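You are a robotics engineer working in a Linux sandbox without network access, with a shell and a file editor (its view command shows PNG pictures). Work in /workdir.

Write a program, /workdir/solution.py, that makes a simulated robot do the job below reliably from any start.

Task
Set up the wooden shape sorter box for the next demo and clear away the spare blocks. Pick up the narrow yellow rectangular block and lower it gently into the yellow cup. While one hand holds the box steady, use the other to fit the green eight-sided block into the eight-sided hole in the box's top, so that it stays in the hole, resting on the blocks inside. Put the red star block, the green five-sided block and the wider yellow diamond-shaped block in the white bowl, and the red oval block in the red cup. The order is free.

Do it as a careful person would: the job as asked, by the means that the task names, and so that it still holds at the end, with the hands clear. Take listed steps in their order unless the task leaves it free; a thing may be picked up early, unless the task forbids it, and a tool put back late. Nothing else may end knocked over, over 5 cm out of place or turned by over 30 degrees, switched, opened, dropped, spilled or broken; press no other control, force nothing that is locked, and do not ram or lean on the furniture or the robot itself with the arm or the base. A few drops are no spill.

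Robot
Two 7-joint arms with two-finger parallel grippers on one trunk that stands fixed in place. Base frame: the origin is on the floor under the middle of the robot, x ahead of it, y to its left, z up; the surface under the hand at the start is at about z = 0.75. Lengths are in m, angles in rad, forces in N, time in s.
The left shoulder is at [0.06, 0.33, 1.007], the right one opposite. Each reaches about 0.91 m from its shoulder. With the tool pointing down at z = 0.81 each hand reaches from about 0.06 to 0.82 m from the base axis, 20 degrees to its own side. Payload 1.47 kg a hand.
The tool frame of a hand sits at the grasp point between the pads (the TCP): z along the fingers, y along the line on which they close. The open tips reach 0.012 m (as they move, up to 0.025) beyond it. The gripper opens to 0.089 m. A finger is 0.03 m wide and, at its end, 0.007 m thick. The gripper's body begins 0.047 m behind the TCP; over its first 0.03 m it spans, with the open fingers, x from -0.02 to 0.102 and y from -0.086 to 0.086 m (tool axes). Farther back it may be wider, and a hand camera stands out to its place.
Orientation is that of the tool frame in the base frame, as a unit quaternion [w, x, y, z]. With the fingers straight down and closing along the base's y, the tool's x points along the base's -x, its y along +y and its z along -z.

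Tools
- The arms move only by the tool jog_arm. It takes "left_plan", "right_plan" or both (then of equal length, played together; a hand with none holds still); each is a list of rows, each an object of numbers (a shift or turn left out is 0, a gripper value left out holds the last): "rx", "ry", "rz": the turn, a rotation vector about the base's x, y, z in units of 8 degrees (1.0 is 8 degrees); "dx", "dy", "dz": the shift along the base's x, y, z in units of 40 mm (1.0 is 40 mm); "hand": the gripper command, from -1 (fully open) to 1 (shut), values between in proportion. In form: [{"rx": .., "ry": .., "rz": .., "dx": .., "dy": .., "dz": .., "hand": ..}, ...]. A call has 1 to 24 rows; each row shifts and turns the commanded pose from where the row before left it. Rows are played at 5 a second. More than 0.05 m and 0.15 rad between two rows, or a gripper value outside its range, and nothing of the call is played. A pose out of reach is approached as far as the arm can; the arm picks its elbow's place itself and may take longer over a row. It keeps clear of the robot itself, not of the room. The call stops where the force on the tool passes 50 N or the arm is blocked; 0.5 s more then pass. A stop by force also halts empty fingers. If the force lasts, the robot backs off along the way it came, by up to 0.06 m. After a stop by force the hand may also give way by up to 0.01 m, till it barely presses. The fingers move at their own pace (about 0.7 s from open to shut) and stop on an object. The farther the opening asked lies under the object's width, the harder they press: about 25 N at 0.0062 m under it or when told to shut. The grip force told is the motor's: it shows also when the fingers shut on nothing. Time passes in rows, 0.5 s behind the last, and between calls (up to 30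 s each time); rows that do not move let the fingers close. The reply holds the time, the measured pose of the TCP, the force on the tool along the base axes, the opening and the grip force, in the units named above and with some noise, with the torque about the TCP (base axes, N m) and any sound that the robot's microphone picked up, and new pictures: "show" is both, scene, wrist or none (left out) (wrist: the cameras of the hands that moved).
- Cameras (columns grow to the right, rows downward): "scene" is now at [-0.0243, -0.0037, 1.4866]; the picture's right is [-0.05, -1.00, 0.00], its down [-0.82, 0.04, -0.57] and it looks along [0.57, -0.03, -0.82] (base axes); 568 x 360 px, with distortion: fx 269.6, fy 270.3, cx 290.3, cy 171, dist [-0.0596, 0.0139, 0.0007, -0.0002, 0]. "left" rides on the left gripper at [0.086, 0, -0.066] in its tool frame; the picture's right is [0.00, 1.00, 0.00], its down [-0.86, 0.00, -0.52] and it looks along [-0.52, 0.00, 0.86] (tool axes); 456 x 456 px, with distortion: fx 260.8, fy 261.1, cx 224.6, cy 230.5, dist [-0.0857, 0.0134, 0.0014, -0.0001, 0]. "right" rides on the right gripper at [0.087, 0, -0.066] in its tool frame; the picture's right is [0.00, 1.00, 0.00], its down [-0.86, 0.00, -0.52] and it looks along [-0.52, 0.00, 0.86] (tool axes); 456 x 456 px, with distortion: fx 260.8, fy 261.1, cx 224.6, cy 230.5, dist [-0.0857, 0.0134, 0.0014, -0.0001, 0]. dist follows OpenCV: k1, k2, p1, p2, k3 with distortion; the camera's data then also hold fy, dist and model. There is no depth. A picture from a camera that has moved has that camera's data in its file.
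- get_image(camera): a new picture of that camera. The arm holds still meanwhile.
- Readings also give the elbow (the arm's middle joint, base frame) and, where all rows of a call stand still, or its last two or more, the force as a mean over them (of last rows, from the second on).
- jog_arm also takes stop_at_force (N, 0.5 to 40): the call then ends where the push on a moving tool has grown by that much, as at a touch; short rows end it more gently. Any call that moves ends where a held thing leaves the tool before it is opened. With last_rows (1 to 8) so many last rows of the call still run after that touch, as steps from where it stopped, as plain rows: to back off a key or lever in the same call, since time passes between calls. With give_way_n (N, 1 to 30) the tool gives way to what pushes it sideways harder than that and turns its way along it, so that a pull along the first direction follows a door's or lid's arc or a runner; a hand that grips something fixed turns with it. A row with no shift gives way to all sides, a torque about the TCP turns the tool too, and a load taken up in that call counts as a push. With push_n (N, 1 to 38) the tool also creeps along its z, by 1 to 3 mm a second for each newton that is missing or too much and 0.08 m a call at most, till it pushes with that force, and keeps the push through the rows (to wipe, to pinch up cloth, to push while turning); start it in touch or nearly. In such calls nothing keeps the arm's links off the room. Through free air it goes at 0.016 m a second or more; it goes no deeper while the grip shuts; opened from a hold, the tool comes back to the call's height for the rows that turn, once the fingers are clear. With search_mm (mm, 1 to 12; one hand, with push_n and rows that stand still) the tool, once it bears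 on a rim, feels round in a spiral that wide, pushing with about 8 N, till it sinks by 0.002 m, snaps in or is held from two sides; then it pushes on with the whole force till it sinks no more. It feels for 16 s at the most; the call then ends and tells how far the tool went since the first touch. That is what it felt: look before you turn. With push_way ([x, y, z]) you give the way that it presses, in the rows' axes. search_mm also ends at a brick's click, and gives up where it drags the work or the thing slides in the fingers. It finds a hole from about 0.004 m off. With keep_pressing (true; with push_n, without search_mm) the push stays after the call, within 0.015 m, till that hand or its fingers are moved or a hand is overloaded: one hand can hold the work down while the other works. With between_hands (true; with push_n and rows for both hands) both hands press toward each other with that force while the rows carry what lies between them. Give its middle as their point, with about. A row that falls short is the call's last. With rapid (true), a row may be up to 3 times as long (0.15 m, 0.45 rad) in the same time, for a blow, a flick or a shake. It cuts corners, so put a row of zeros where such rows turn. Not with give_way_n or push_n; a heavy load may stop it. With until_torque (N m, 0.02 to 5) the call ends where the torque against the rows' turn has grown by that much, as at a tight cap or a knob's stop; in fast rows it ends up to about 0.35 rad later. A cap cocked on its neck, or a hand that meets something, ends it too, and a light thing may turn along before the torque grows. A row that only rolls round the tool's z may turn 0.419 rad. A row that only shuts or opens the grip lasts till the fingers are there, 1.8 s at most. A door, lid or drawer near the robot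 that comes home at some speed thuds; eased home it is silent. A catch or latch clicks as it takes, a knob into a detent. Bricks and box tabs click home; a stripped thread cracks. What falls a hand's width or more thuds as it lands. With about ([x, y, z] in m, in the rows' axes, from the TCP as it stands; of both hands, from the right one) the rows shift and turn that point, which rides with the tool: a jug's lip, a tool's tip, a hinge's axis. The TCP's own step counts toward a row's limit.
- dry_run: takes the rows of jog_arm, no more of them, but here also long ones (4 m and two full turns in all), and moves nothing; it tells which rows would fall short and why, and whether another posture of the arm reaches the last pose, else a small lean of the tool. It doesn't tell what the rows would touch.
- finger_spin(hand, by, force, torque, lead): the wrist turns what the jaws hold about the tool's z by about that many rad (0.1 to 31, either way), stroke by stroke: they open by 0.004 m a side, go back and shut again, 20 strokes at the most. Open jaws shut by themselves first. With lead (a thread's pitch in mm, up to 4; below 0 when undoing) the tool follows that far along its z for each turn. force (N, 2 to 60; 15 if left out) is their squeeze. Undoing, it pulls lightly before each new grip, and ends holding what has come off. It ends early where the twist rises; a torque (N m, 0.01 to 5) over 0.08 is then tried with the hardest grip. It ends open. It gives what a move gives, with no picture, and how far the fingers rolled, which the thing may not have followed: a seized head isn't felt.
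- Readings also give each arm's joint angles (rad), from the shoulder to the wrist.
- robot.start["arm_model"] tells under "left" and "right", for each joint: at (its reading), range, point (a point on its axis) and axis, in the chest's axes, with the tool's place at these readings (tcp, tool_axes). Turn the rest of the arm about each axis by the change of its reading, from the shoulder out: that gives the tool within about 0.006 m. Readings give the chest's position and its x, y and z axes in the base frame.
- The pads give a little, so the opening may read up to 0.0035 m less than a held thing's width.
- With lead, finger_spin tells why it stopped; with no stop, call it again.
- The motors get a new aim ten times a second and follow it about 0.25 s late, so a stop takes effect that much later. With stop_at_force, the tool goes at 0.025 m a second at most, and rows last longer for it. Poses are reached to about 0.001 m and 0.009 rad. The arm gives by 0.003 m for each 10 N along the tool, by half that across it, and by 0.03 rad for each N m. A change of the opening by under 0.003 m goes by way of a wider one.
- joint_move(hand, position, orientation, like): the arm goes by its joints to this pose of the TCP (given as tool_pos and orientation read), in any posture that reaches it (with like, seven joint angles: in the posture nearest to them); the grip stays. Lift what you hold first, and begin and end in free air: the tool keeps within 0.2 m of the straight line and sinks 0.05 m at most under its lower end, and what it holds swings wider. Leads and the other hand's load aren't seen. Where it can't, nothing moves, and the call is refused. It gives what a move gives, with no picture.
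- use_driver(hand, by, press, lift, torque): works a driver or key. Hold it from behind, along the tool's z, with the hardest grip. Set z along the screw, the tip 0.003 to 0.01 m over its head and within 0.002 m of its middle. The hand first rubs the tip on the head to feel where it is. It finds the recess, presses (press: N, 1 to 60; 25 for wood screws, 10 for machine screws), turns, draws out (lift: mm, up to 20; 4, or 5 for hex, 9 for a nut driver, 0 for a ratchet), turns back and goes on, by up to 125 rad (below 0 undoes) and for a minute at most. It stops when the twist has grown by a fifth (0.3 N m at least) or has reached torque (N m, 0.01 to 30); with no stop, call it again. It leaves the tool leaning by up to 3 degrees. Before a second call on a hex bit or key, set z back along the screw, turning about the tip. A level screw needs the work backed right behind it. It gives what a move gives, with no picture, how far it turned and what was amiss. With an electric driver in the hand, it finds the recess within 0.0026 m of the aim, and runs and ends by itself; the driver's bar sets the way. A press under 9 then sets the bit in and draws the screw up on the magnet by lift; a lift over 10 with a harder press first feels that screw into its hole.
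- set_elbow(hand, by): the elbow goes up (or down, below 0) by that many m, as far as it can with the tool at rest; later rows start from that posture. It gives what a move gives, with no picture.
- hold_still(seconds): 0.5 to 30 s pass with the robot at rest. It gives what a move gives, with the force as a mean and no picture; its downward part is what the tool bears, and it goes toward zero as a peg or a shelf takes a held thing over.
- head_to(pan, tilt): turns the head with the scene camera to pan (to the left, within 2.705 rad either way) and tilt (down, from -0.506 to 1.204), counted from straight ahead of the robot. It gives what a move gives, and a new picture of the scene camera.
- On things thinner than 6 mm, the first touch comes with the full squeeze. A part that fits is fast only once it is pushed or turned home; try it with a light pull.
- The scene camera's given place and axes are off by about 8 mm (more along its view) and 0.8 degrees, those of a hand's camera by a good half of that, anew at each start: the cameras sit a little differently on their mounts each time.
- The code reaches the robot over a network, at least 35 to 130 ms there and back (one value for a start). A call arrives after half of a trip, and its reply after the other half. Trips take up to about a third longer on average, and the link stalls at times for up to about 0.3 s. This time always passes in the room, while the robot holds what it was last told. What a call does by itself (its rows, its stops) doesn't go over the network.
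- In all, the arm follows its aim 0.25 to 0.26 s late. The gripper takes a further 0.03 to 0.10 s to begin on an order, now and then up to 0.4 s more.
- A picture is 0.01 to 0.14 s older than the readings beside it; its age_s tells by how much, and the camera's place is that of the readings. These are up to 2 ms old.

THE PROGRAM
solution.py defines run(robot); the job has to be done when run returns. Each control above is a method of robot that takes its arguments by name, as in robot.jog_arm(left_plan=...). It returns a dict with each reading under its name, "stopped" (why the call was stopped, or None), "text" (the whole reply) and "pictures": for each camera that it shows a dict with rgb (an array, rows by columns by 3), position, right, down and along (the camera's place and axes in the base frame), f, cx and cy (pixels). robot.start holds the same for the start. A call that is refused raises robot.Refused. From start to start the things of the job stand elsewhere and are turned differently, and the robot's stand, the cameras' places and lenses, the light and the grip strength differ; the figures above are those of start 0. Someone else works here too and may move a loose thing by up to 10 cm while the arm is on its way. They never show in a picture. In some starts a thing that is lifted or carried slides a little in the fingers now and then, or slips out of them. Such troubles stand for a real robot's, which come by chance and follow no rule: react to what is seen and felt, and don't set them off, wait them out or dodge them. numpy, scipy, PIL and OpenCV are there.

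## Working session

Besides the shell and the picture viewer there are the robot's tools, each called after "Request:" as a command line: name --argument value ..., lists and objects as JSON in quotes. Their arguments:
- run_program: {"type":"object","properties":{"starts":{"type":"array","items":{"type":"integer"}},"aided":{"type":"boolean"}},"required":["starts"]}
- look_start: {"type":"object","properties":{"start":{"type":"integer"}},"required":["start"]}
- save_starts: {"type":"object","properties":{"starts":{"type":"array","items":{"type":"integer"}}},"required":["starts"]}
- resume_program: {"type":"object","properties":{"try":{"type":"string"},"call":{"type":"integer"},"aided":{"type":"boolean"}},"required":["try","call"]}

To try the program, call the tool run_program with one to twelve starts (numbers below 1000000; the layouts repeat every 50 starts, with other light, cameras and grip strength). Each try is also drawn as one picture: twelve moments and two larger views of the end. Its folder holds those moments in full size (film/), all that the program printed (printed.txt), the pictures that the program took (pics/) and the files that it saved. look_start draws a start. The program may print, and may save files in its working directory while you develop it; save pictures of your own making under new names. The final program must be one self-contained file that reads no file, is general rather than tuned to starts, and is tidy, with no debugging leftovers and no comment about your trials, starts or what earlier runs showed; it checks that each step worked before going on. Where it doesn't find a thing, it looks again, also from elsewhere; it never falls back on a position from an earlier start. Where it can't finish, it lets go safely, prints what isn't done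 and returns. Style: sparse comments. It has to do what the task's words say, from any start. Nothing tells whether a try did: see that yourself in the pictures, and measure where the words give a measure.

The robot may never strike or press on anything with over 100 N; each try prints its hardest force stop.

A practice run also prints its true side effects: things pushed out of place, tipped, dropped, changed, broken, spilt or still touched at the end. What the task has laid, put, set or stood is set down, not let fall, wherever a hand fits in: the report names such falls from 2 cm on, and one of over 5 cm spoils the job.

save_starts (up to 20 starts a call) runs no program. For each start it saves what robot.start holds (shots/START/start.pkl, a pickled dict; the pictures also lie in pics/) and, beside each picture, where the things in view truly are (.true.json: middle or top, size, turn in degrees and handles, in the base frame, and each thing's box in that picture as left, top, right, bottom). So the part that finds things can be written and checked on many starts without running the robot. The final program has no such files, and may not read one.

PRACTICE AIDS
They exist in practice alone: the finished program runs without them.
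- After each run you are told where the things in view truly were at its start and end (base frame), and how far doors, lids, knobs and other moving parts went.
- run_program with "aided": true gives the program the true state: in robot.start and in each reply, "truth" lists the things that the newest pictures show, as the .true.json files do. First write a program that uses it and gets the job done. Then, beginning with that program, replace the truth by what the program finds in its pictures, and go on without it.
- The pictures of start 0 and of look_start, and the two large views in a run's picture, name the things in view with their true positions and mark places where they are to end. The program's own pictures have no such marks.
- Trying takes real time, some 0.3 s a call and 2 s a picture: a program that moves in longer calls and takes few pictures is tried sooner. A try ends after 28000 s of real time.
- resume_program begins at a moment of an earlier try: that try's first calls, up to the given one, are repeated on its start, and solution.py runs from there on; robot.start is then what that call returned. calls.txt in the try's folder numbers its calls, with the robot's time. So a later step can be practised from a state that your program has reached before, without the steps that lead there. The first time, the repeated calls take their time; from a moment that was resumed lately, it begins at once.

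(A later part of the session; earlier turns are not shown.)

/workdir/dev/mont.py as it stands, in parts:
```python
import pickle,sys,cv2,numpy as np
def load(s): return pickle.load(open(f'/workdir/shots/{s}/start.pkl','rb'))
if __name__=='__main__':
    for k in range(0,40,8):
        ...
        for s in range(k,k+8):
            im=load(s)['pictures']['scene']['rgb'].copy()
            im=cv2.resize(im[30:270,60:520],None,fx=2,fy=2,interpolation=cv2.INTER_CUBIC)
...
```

```bash
cd /workdir; ls runs/003_start0 runs/003_start0/pics; head -c 5500 runs/003_start0/printed.txt; head -5 runs/003_start0/calls.txt
```

```text
runs/003_start0:
calls.txt
film
film.png
log.pkl
pics
printed.txt
solution.py

runs/003_start0/pics:
000_left.json
000_left.png
000_right.json
000_right.png
000_scene.json
000_scene.png
005_left.json
005_left.png
005_scene.json
005_scene.png
006_left.json
006_left.png
006_scene.json
006_scene.png
007_left.json
007_left.png
008_left.json
008_left.png
009_left.json
009_left.png
011_left.json
011_left.png
013_left.json
013_left.png
013_scene.json
013_scene.png
015_left.json
015_left.png
015_scene.json
015_scene.png
017_left.json
017_left.png
017_scene.json
017_scene.png
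019_left.json
019_left.png
019_scene.json
019_scene.png
021_left.json
021_left.png
021_scene.json
021_scene.png
025_right.json
025_right.png
028_right.json
028_right.png
032_right.json
032_right.png
036_right.json
036_right.png
040_right.json
040_right.png
044_right.json
044_right.png
047_left.json
047_left.png
048_scene.json
048_scene.png
/workdir/runs/003_start0 ['.link', 'solution.py', 'printed.txt', 'pics'] ['Refused', 'start']
<class 'list'> [{'name': 'rectangle block', 'centre': [0.572, 0.199, 0.913], 'size': [0.024, 0.038, 0.04], 'yaw': 89.0, 'tilt': 0, 'foot_top_z': [0.893, 0.933]}, {'name': 'cup yellow', 'top': [0.754, 0.095, 0.754], 'size': [0.043, 0.043], 'yaw': 77.0}, {'name': 'shape sorter box', 'centre': [0.548, 0.154, 0.821], 
right err [ 0.0001 -0.0005 -0.0017] 6 1.8 None 0.68 [0.738, -0.766, -0.504, 2.201, -0.34, 1.634, -2.805] [0.0, -0.001, 1.0, 0.002]
time: 1.8
left_tool_pos: [0.3334, 0.6228, 1.1245]
left_orientation: [0.0, 0.0, 1.0, 0.0]
left_ft_force: [-0.5, -0.7, 0.0]
left_ft_torque: [-0.01, -0.05, 0.0]
left_opening: 0.0887
left_grip_force: 0.1
left_joint angles: [-0.59, -0.25, -0.192, 1.843, -0.047, 1.543, 2.367]
left_elbow: [0.0372, 0.3255, 1.3028]
right_tool_pos: [0.3501, -0.3505, 1.0983]
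right_orientation: [0.0, -0.001, 1.0, 0.002]
right_ft_force: [0.6, 0.6, -0.7]
right_ft_torque: [0.0, -0.02, 0.04]
right_opening: 0.0888
right_grip_force: 0.0
right_joint angles: [0.738, -0.766, -0.504, 2.201, -0.34, 1.634, -2.805]
right_elbow: [-0.0459, -0.4669, 1.2495]
right joints allow a turn about the tool's z of: [6.283, -1.396]
chest position: [-0.0001, 0.0001, 1.007]
chest axes: [[1.0, -0.0001, 0.0], [0.0001, 1.0, -0.0001], [0.0, 0.0001, 1.0]]
head pan, tilt: [-0.049, 0.965]
left err [ 0.0001 -0.0001 -0.0007] 9 4.2 None 0.93 [-0.501, -0.696, 0.393, 2.204, 0.246, 1.595, 2.955] [0.0, -0.001, 1.0, 0.001]
left err [-0.0014 -0.0003  0.001 ] 12 7.1 None 1.06 [-0.096, -0.635, 0.133, 2.211, 0.08, 1.56, 1.581] [0.001, 0.707, 0.707, 0.001]
left err [ 0.0006 -0.0007  0.0003] 12 10.1 None 1.93 [0.311, -0.628, -0.138, 2.208, -0.08, 1.557, 0.199] [0.0, 1.0, 0.0, 0.0]
left err [-0.0003  0.0002  0.0022] 7 12.8 None 1.49 [0.379, 0.136, -0.037, 1.632, 0.005, 1.375, 0.344] [0.0, 1.0, 0.001, 0.0]
left err [ 0.0004 -0.0011 -0.0001] 2 14.6 None 0.92 [0.377, 0.152, -0.031, 1.789, 0.005, 1.201, 0.346] [0.0, 1.0, 0.001, -0.001]
left err [ 0.0007  0.0002 -0.0022] 5 16.3 None 0.94 [0.339, -0.443, -0.124, 2.375, -0.056, 1.208, 0.248] [0.0, 1.0, 0.001, 0.0]
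left err [-0.0008  0.0005  0.001 ] 12 19.5 None 1.49 [0.037, -0.454, 0.133, 2.374, 0.065, 1.216, 1.707] [0.002, 0.707, 0.708, -0.001]
left err [0.0002 0.0002 0.0004] 4 20.9 None 1.0 [0.017, -0.183, 0.166, 2.569, 0.049, 0.754, 1.716] [0.001, 0.707, 0.707, -0.002]
left err [0.0001 0.0003 0.0004] 1 21.8 None 0.35 [0.019, -0.183, 0.166, 2.571, 0.049, 0.752, 1.716] [0.001, 0.707, 0.707, -0.001]
left err [-0.0009  0.0002 -0.0003] 1 22.6 None 0.83 [0.019, -0.185, 0.166, 2.576, 0.049, 0.749, 1.716] [0.001, 0.707, 0.707, -0.001]
-0.5 0.0666 0.1
left err [ 0.0002  0.0002 -0.0003] 1 23.6 None 0.36 [0.019, -0.182, 0.166, 2.573, 0.047, 0.749, 1.716] [0.001, 0.707, 0.707, -0.001]
left err [ 0.0001  0.0002 -0.0003] 1 24.4 None 0.81 [0.019, -0.182, 0.166, 2.573, 0.047, 0.749, 1.716] [0.001, 0.707, 0.707, -0.001]
0 0.0449 0.1
left err [ 0.0001 -0.0007 -0.0004] 1 25.4 None 0.42 [0.019, -0.182, 0.168, 2.573, 0.049, 0.749, 1.719] [0.001, 0.708, 0.706, -0.001]
left err [ 0.0001  0.0003 -0.0005] 1 26.1 None 0.91 [0.019, -0.182, 0.166, 2.573, 0.047, 0.749, 1.716] [0.001, 0.707, 0.707, -0.001]
0.25 0.0328 0.0
left err [-0.0003 -0.0008  0.0009] 1 27.1 None 0.36 [0.019, -0.185, 0.168, 2.571, 0.049, 0.752, 1.717] [0.001, 0.707, 0.707, -0.001]
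left err [-0.0001  0.0002 -0.0001] 1 27.9 None 0.84 [0.017, -0.183, 0.166, 2.573, 0.049, 0.749, 1.716] [0.001, 0.707, 0.707, -0.001]
0.5 0.0218 0.2
left err [0.0001 0.0002 0.0009] 1 28.9 None 0.43 [0.019, -0.185, 0.166, 2.573, 0.049, 0.752, 1.716] [0.001, 0.707, 0.707, -0.001]
left err [-0.0002  0.0002 -0.0002] 1 29.7 None 0.85 [0.017, -0.183, 0.166, 2.573, 0.049, 0.75, 1.716] [0.001, 0.707, 0.707, -0.001]
1 0.0 20.1
left err [0.     0.0005 0.0005] 5 31.3 None 0.6 [-0.047, -0.648, -0.021, 2.512, -0.009, 1.279, 1.506] [0.001, 0.708, 0.706, -0.002]
right err [ 0.0006  0.     -0.0001] 13 35.2 None 1.31 [1.044, 0.243, -0.042, 1.644, 0.01, 1.257, -2.143] [0.0, 0.0, 1.0, 0.0]
right err [-0.0018  0.001   0.0017] 4 37.3 None 1.23 [1.079, 0.354, -0.075, 1.866, 0.033, 0.922, -2.154] [0.0, 0.0, 1.0, 0.0]
right err [-0.0019 -0.0009  0.0022] 4 38.7 None 0.52 [1.054, 0.234, -0.051, 1.648, 0.012, 1.258, -2.14] [0.0, 0.0, 1.0, 0.0]
right err [ 0.0012  0.0021 -0.0009] 4 40.1 None 0.56 [0.932, -0.105, -0.112, 2.063, -0.01, 1.18, -2.316] [0.0, 0.0, 1.0, 0.002]
right err [ 0.0003 -0.0018  0.    ] 4 41.6 None 0.88 [0.911, 0.04, -0.099, 2.295, 0.005, 0.808, -2.334] [0.0, 0.0, 1.0, 0.0]
right err [-0.001  -0.0021 -0.0007] 4 43.0 None 0.59 [0.895, -0.119, -0.079, 2.079, -0.01, 1.18, -2.32] [0.0, 0.0, 1.0, 0.001]
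right err [ 0.0001  0.0016 -0.0012] 3 44.1 None 0.44 [0.908, -0.225, -0.295, 2.176, -0.068, 1.182, -2.498] [0.0, -0.001, 1.0, 0.001]
right err [-0.0009  0.0012 -0.0005] 4 45.5 None 0.88 [0.892, -0.054, -0.302, 2.403, -0.023, 0.794, -2.532] [-0.001, 0.0, 1.0, -0.001]
right err [ 0.0019 -0.0013 -0.0016] 4 47.7 None 0.71 [0.873, -0.222, -0.269, 2.176, -0.063, 1.182, -2.506] [0.0, 0.0, 1.0, 0.0]
right err [ 0.0016 -0.0007 -0.0022] 5 49.3 None 0.73 [0.754, 0.328, -0.414, 1.56, 0.136, 1.283, -2.822] [-0.001, 0.0, 1.0, 0.0]
right err [-0.0011  0.      0.003 ] 4 50.7 None 0.83 [0.721, 0.422, -0.353, 1.789, 0.175, 0.96, -2.845] [0.0, 0.0, 1.0, 0.0]
right err [-0.0004  0.0004  0.0026] 4 52.2 None 0.59 [0.731, 0.316, -0.382, 1.56, 0.12, 1.288, -2.81] [0.001, 0.0, 1.0, 0.0]
right err [ 0.0016  0.0016 -0.00121 1.8 s jog_arm
2 4.2 s jog_arm
3 7.1 s jog_arm
4 10.1 s jog_arm
5 12.8 s jog_arm
```

```bash
cd /workdir; cat > dev/grid.py <<'E'
import sys,cv2,numpy as np
def grid(files,out,cols=4,scale=1.0,crop=None):
    ims=[]
    for f in files:
        im=cv2.imread(f) if isinstance(f,str) else f
        if crop: im=im[crop[1]:crop[3],crop[0]:crop[2]]
        im=cv2.resize(im,None,fx=scale,fy=scale,interpolation=cv2.INTER_CUBIC if scale>=1 else cv2.INTER_AREA)
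        if isinstance(f,str): cv2.putText(im,f.split('/')[-1][:-4],(3,14),0,0.5,(255,0,255),1)
        ims.append(im)
    H=max(i.shape[0] for i in ims); W=max(i.shape[1] for i in ims)
    rows=-(-len(ims)//cols)
    M=np.zeros((rows*H,cols*W,3),np.uint8)
    for k,im in enumerate(ims): M[k//cols*H:k//cols*H+im.shape[0],k%cols*W:k%cols*W+im.shape[1]]=im
    cv2.imwrite(out,M)
if __name__=='__main__':
    grid(sys.argv[4:],sys.argv[1],int(sys.argv[2]),float(sys.argv[3]))
E
P=runs/003_start0/pics; python3 dev/grid.py dev/g.png 4 1 $P/{005,006,007,009,011,015,017,021}_left.png $P/{025,028,032,036,040,044}_right.png
```

```text
(no output)
```

View /workdir/dev/g.png

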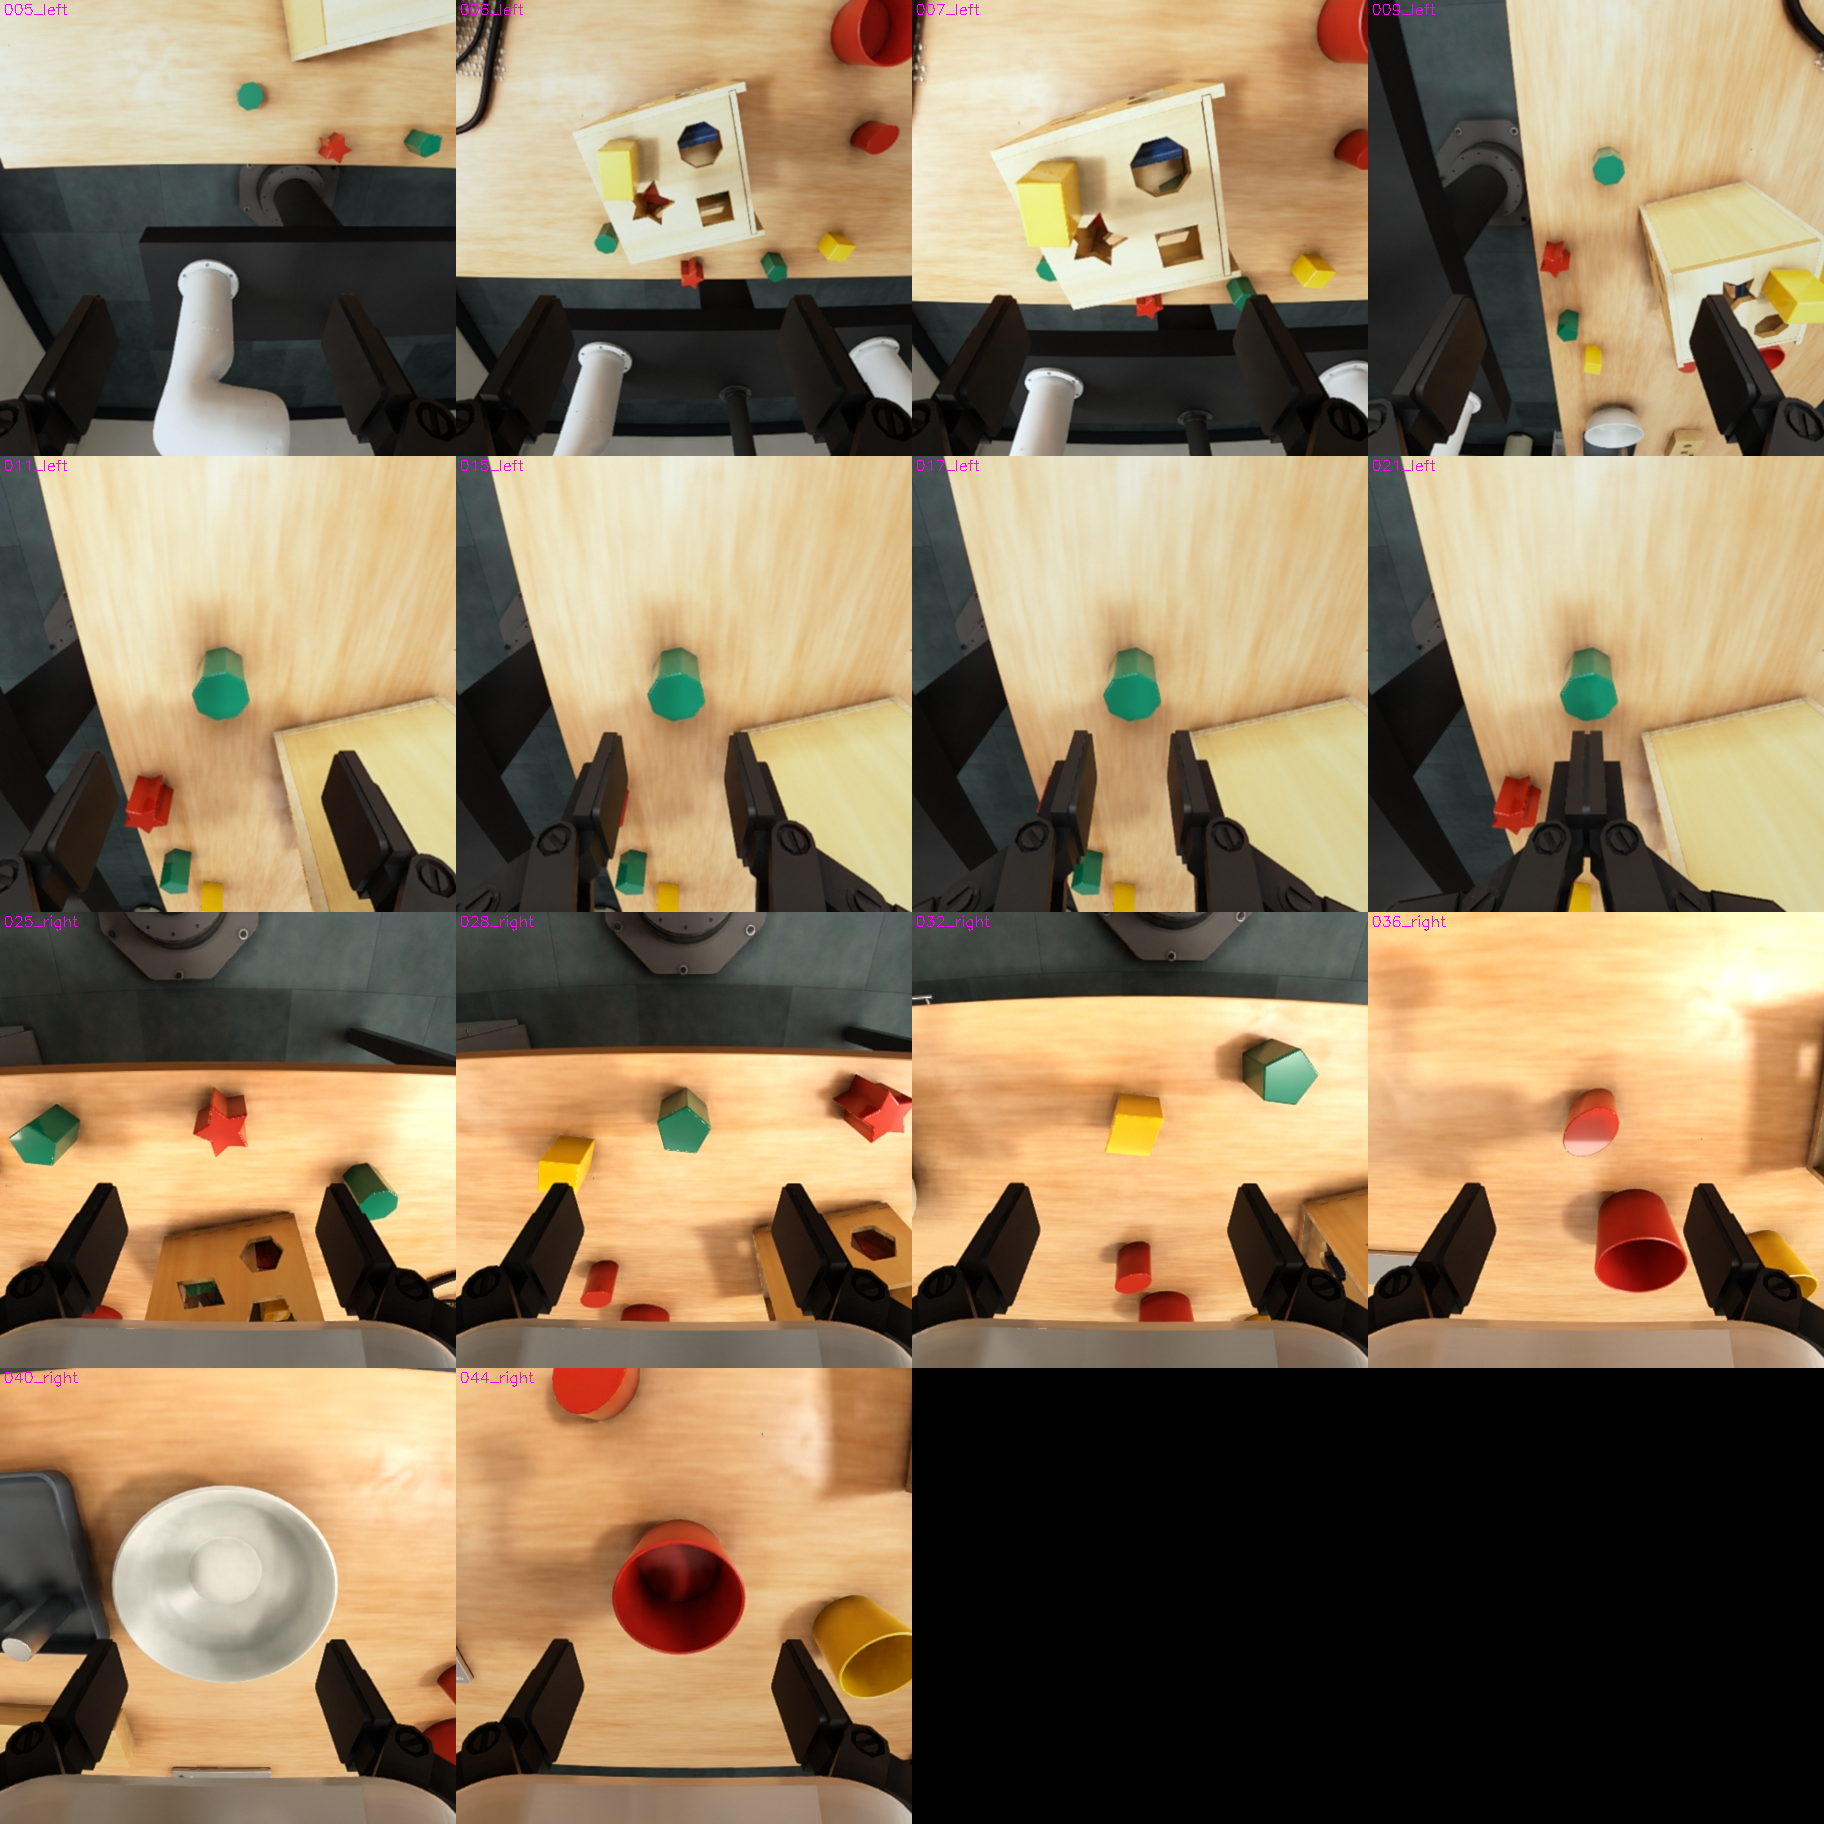

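```bash
cd /workdir; python3 - <<'E'
import cv2,numpy as np,sys
sys.path.insert(0,'dev')
from grid import grid
P='runs/003_start0/pics/'
def g(f,c,s):
    im=cv2.imread(P+f)[c[1]:c[3],c[0]:c[2]]
    im=(255*(im/255.)**0.5).astype(np.uint8)
    return cv2.resize(im,None,fx=s,fy=s,interpolation=cv2.INTER_CUBIC)
grid([g('036_right.png',(0,250,456,456),2),g('015_left.png',(0,250,456,456),2),g('021_left.png',(0,250,456,456),2),g('015_scene.png',(110,70,262,190),4)],'dev/g.png',2)
E
```

```text
(no output)
```

View /workdir/dev/g.png

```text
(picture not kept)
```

```bash
cd /workdir; cat > dev/top.py <<'E'
import pickle,cv2,numpy as np,sys
sys.path.insert(0,'dev')
from grid import grid
def rect(p,z=0.75,res=0.004):
    xs=np.arange(1.15,0.15,-res); ys=np.arange(0.85,-0.95,-res)
    X,Y=np.meshgrid(xs,ys,indexing='ij')
    Q=np.stack([X,Y,np.full_like(X,z)],-1)-p['position']
    a=Q@p['right']/(Q@p['along']); b=Q@p['down']/(Q@p['along']); r2=a*a+b*b; k=p['dist']; s=1+k[0]*r2+k[1]*r2*r2
    im=cv2.remap(p['rgb'],(p['f']*a*s+p['cx']).astype('f'),(p['fy']*b*s+p['cy']).astype('f'),cv2.INTER_LINEAR)[...,::-1].copy()
    for x in np.arange(0.2,1.15,0.2):
        v=int((1.15-x)/res); cv2.line(im,(0,v),(im.shape[1],v),(255,128,0),1); cv2.putText(im,f'{x:.1f}',(0,v),0,0.35,(255,255,0))
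    for y in np.arange(-0.8,0.85,0.2):
        u=int((0.85-y)/res); cv2.line(im,(u,0),(u,im.shape[0]),(255,128,0),1); cv2.putText(im,f'{y:.1f}',(u,10),0,0.35,(255,255,0))
    return im
if __name__=='__main__':
    ims=[]
    for s in [0,2,3,8,10,11,12,13,14,20,23,25,27,32,34,39]:
        im=rect(pickle.load(open(f'shots/{s}/start.pkl','rb'))['pictures']['scene']); cv2.putText(im,str(s),(400,240),0,0.7,(255,0,255),2); ims.append(im)
    grid(ims,'dev/g2.png',4)
E
python3 dev/top.py
```

```text
(no output)
```

View /workdir/dev/g2.png

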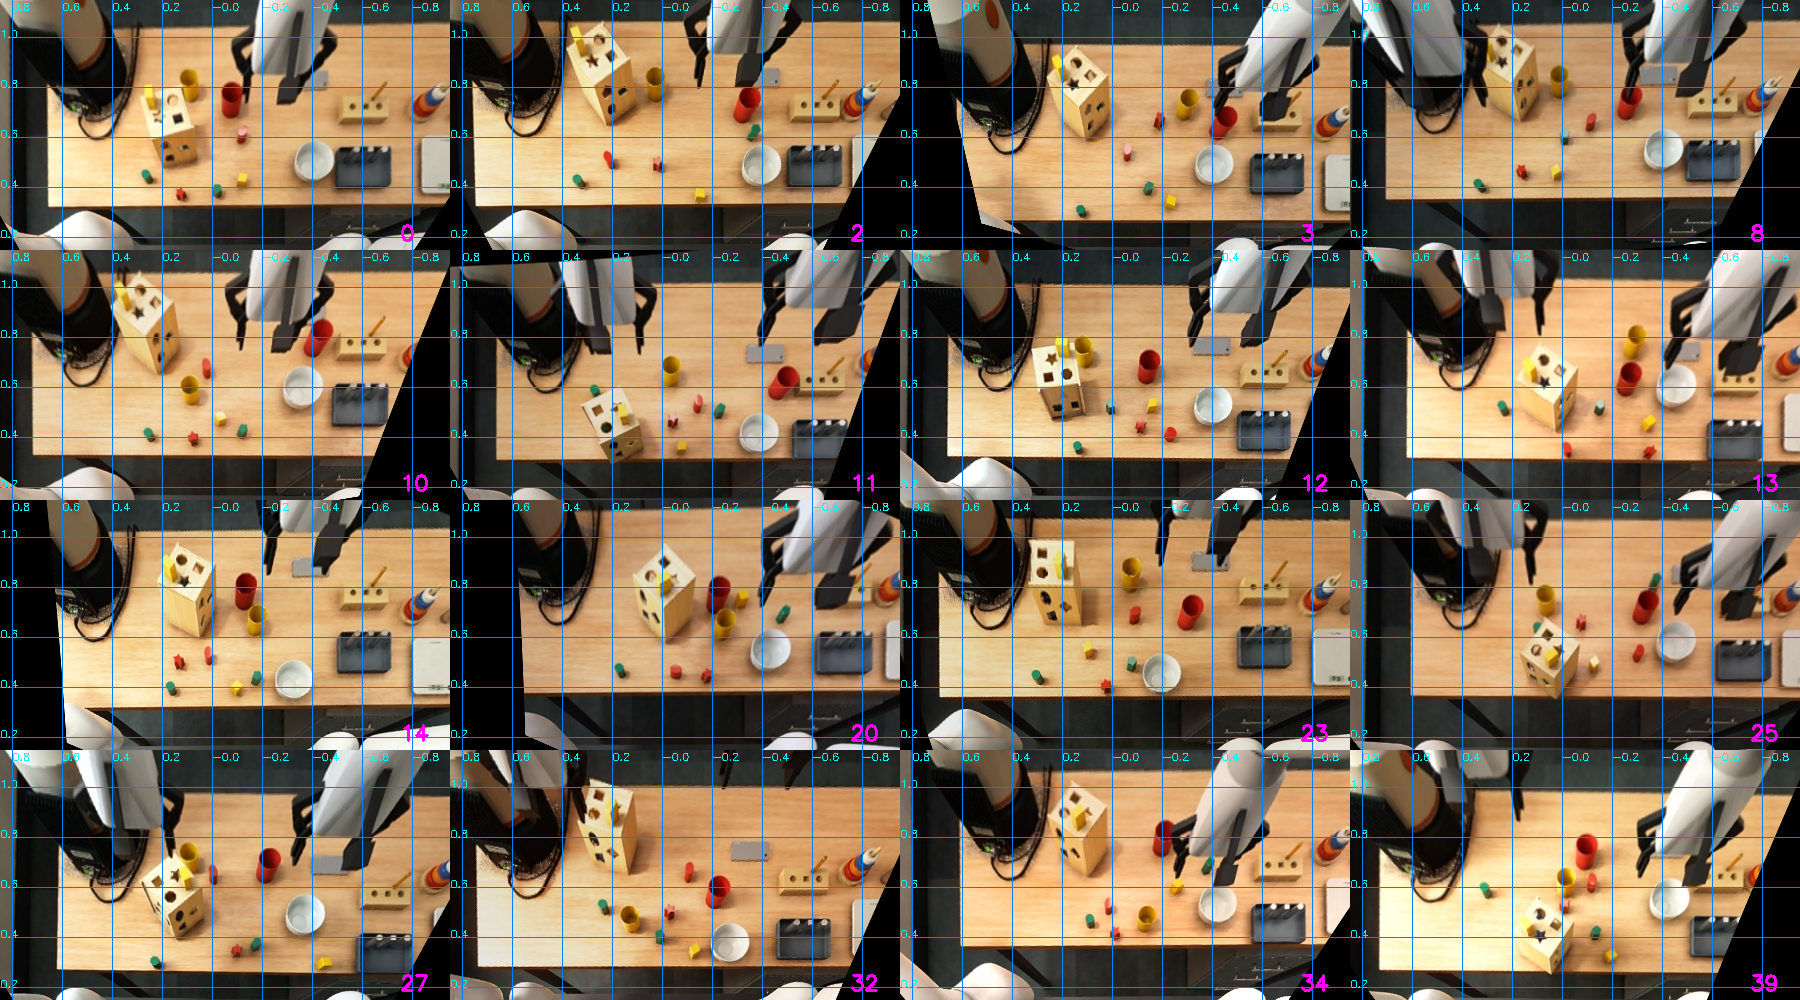

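```bash
cd /workdir; mkdir -p src; cat > dev/collect.py <<'E'
import numpy as np, pickle, time
from scipy.spatial.transform import Rotation as Rot
SH={'left':np.array([0.06,0.33,1.007]),'right':np.array([0.06,-0.33,1.007])}
D=np.diag([1.,-1,-1])
def axes(p):
    return (Rot.from_rotvec([p[5],-p[4],0])*Rot.from_euler('z',p[3])).as_matrix()@D
def read(r,h,yaw):
    w,x,y,z=r[h+'_orientation']; R=Rot.from_quat([x,y,z,w]).as_matrix()
    t=R[:,2]; n=np.hypot(t[0],t[1]); l=t[:2]*(np.arctan2(n,-t[2])/n if n>1e-9 else 0)
    X=Rot.from_rotvec([-l[1],l[0],0]).apply(R[:,0]); a=np.arctan2(X[1],X[0])
    a=yaw+(a-yaw+np.pi)%(2*np.pi)-np.pi
    return np.r_[r[h+'_tool_pos'],a,l]
def stretch(h,p):
    z=axes(p)[:,2]; d=p[:3]-0.247*z-SH[h]; a=d@z
    return np.hypot(a,np.linalg.norm(d-a*z)-0.076)
def az(h,p): return np.arctan2(p[1]-SH[h][1],p[0]-SH[h][0])
def reach(h,p):
    p=np.array(p,float); a=az(h,p)
    for k in range(20):
        if stretch(h,p)<0.635: return p
        p[4:]+=0.04*np.array([np.cos(a),np.sin(a)])
def run(robot):
    rng=np.random.default_rng(int(abs(robot.start['left_tool_pos'][2])*1e4))
    T={}; log=[]; P={}; S={}
    def note(r):
        for t in r.get('truth',[]) or []: T[t['name']+('_top' if 'top' in t else '')]=t
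        if 'left_tool_pos' in r:
            S['r']=r
            for h in SH: P[h]=read(r,h,P[h][3] if h in P else (1 if h=='left' else -1)*r[h+'_joint angles'][6]+az(h,r[h+'_tool_pos']))
    note(robot.start)
    def rows(h,vias,hand):
        cur=P[h]; out=[]
        for v in vias:
            v=np.array(v,float); d=v-cur
            n=int(max(1,np.ceil(np.linalg.norm(d[:3])/0.045),np.ceil(np.linalg.norm(d[3:])/0.135)))
            for k in range(n):
                a,b=cur+d*k/n,cur+d*(k+1)/n
                rv=Rot.from_matrix(axes(b)@axes(a).T).as_rotvec()
                row=dict(zip(['dx','dy','dz','rx','ry','rz'],map(float,np.r_[(b-a)[:3]/0.04,np.degrees(rv)/8])))
                if hand is not None: row['hand']=hand
                out.append(row)
            cur=v
        return out
    def move(h,vias,hand=None):
        R=rows(h,vias,hand)
        for k in range(0,len(R),24):
            r=robot.jog_arm(**{h+'_plan':R[k:k+24]}); note(r)
        e=P[h]-vias[-1]
        print(h,'to',np.round(vias[-1],2),'err',np.round(e*1000,1),r['stopped'],r[h+'_joint angles'])
    def shot(c,tag):
        r=robot.get_image(camera=c); note(r)
        log.append(dict(tag=tag,cam=c,pic=r['pictures'][c],truth=r['truth'],state={k:v for k,v in S['r'].items() if k not in('pictures','text','truth')},all=dict(T)))
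    def goto(h,p):
        p=reach(h,p)
        if p is None: return False
        a=P[h].copy(); a[2]=max(a[2],1.02); b=p.copy(); b[2]=max(b[2],1.02)
        a,b=reach(h,a),reach(h,b)
        if b is None: return False
        move(h,[a,b,p]); return True
    park={'left':[0.3,0.52,1.1,0,0,0],'right':[0.3,-0.52,1.1,0,0,0]}
    for h in SH:
        p=np.array(park[h],float); p[3]=P[h][3]*0.4; move(h,[p]); park[h]=p
    note(robot.head_to(pan=-0.08,tilt=0.92)); shot('scene','scene')
    for h,s in (('left',1),('right',-1)):
        for p in ([0.42,0.16*s,1.08,0,0.3,0],[0.62,0.18*s,1.08,-s*0.6,0.2,-0.1*s]):
            goto(h,p); shot(h,'survey')
        goto(h,park[h])
    def c(n): return np.array(T[n].get('centre',T[n].get('top')))
    def safe(h,p):
        R=axes(p); pts=p[:3]+np.array([[x,y,z] for x in(-0.04,0.03,0.105) for y in(-0.09,0,0.09) for z in(-0.047,)]+[[0,y,0.025] for y in(-0.05,0.05)])@R.T
        b=c('shape sorter box')
        return not np.any((np.hypot(*(pts[:,:2]-b[:2]).T)<0.12)&(pts[:,2]<0.95)) and not np.any((pts[:,0]>0.58)&(pts[:,1]>0.3))
    def view(h,n,z,k,spread=2.0):
        if n not in T: return
        for i in range(k):
            for t in range(30):
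                q=c(n); yaw=az(h,q)+(rng.uniform(-spread,spread) if k<3 else (i-1)*1.3+rng.uniform(-0.5,0.5))
                p=reach(h,np.r_[q[:2]+rng.normal(0,0.01,2),z+rng.uniform(0,0.03)+t*0.003,yaw,0,0])
                if p is not None and safe(h,p):
                    if goto(h,p): shot(h,n)
                    break
    for h in SH:
        view(h,'shape sorter box',0.98,3)
        if h=='left':
            view(h,'octagon block',0.86,2); view(h,'rectangle block',0.99,1); view(h,'cup yellow_top',0.9,1)
            goto(h,[0.5,0.33,0.98,-1.4,0,0])
        else:
            for n in ['star block','pentagon block','diamond block','oval block']: view(h,n,0.86,1)
            for n in ['cup yellow_top','cup red_top','bowl_top']: view(h,n,0.9,1)
            goto(h,[0.52,-0.33,0.98,1.4,0,0])
        shot(h,'fingers')
        for g in (0.1,1):
            move(h,[P[h]],g); move(h,[P[h]],g); shot(h,'fingers')
        move(h,[P[h]],-1); goto(h,park[h])
    pickle.dump(log,open('log.pkl','wb'))
E
cp dev/collect.py solution.py
```

```text
(no output)
```

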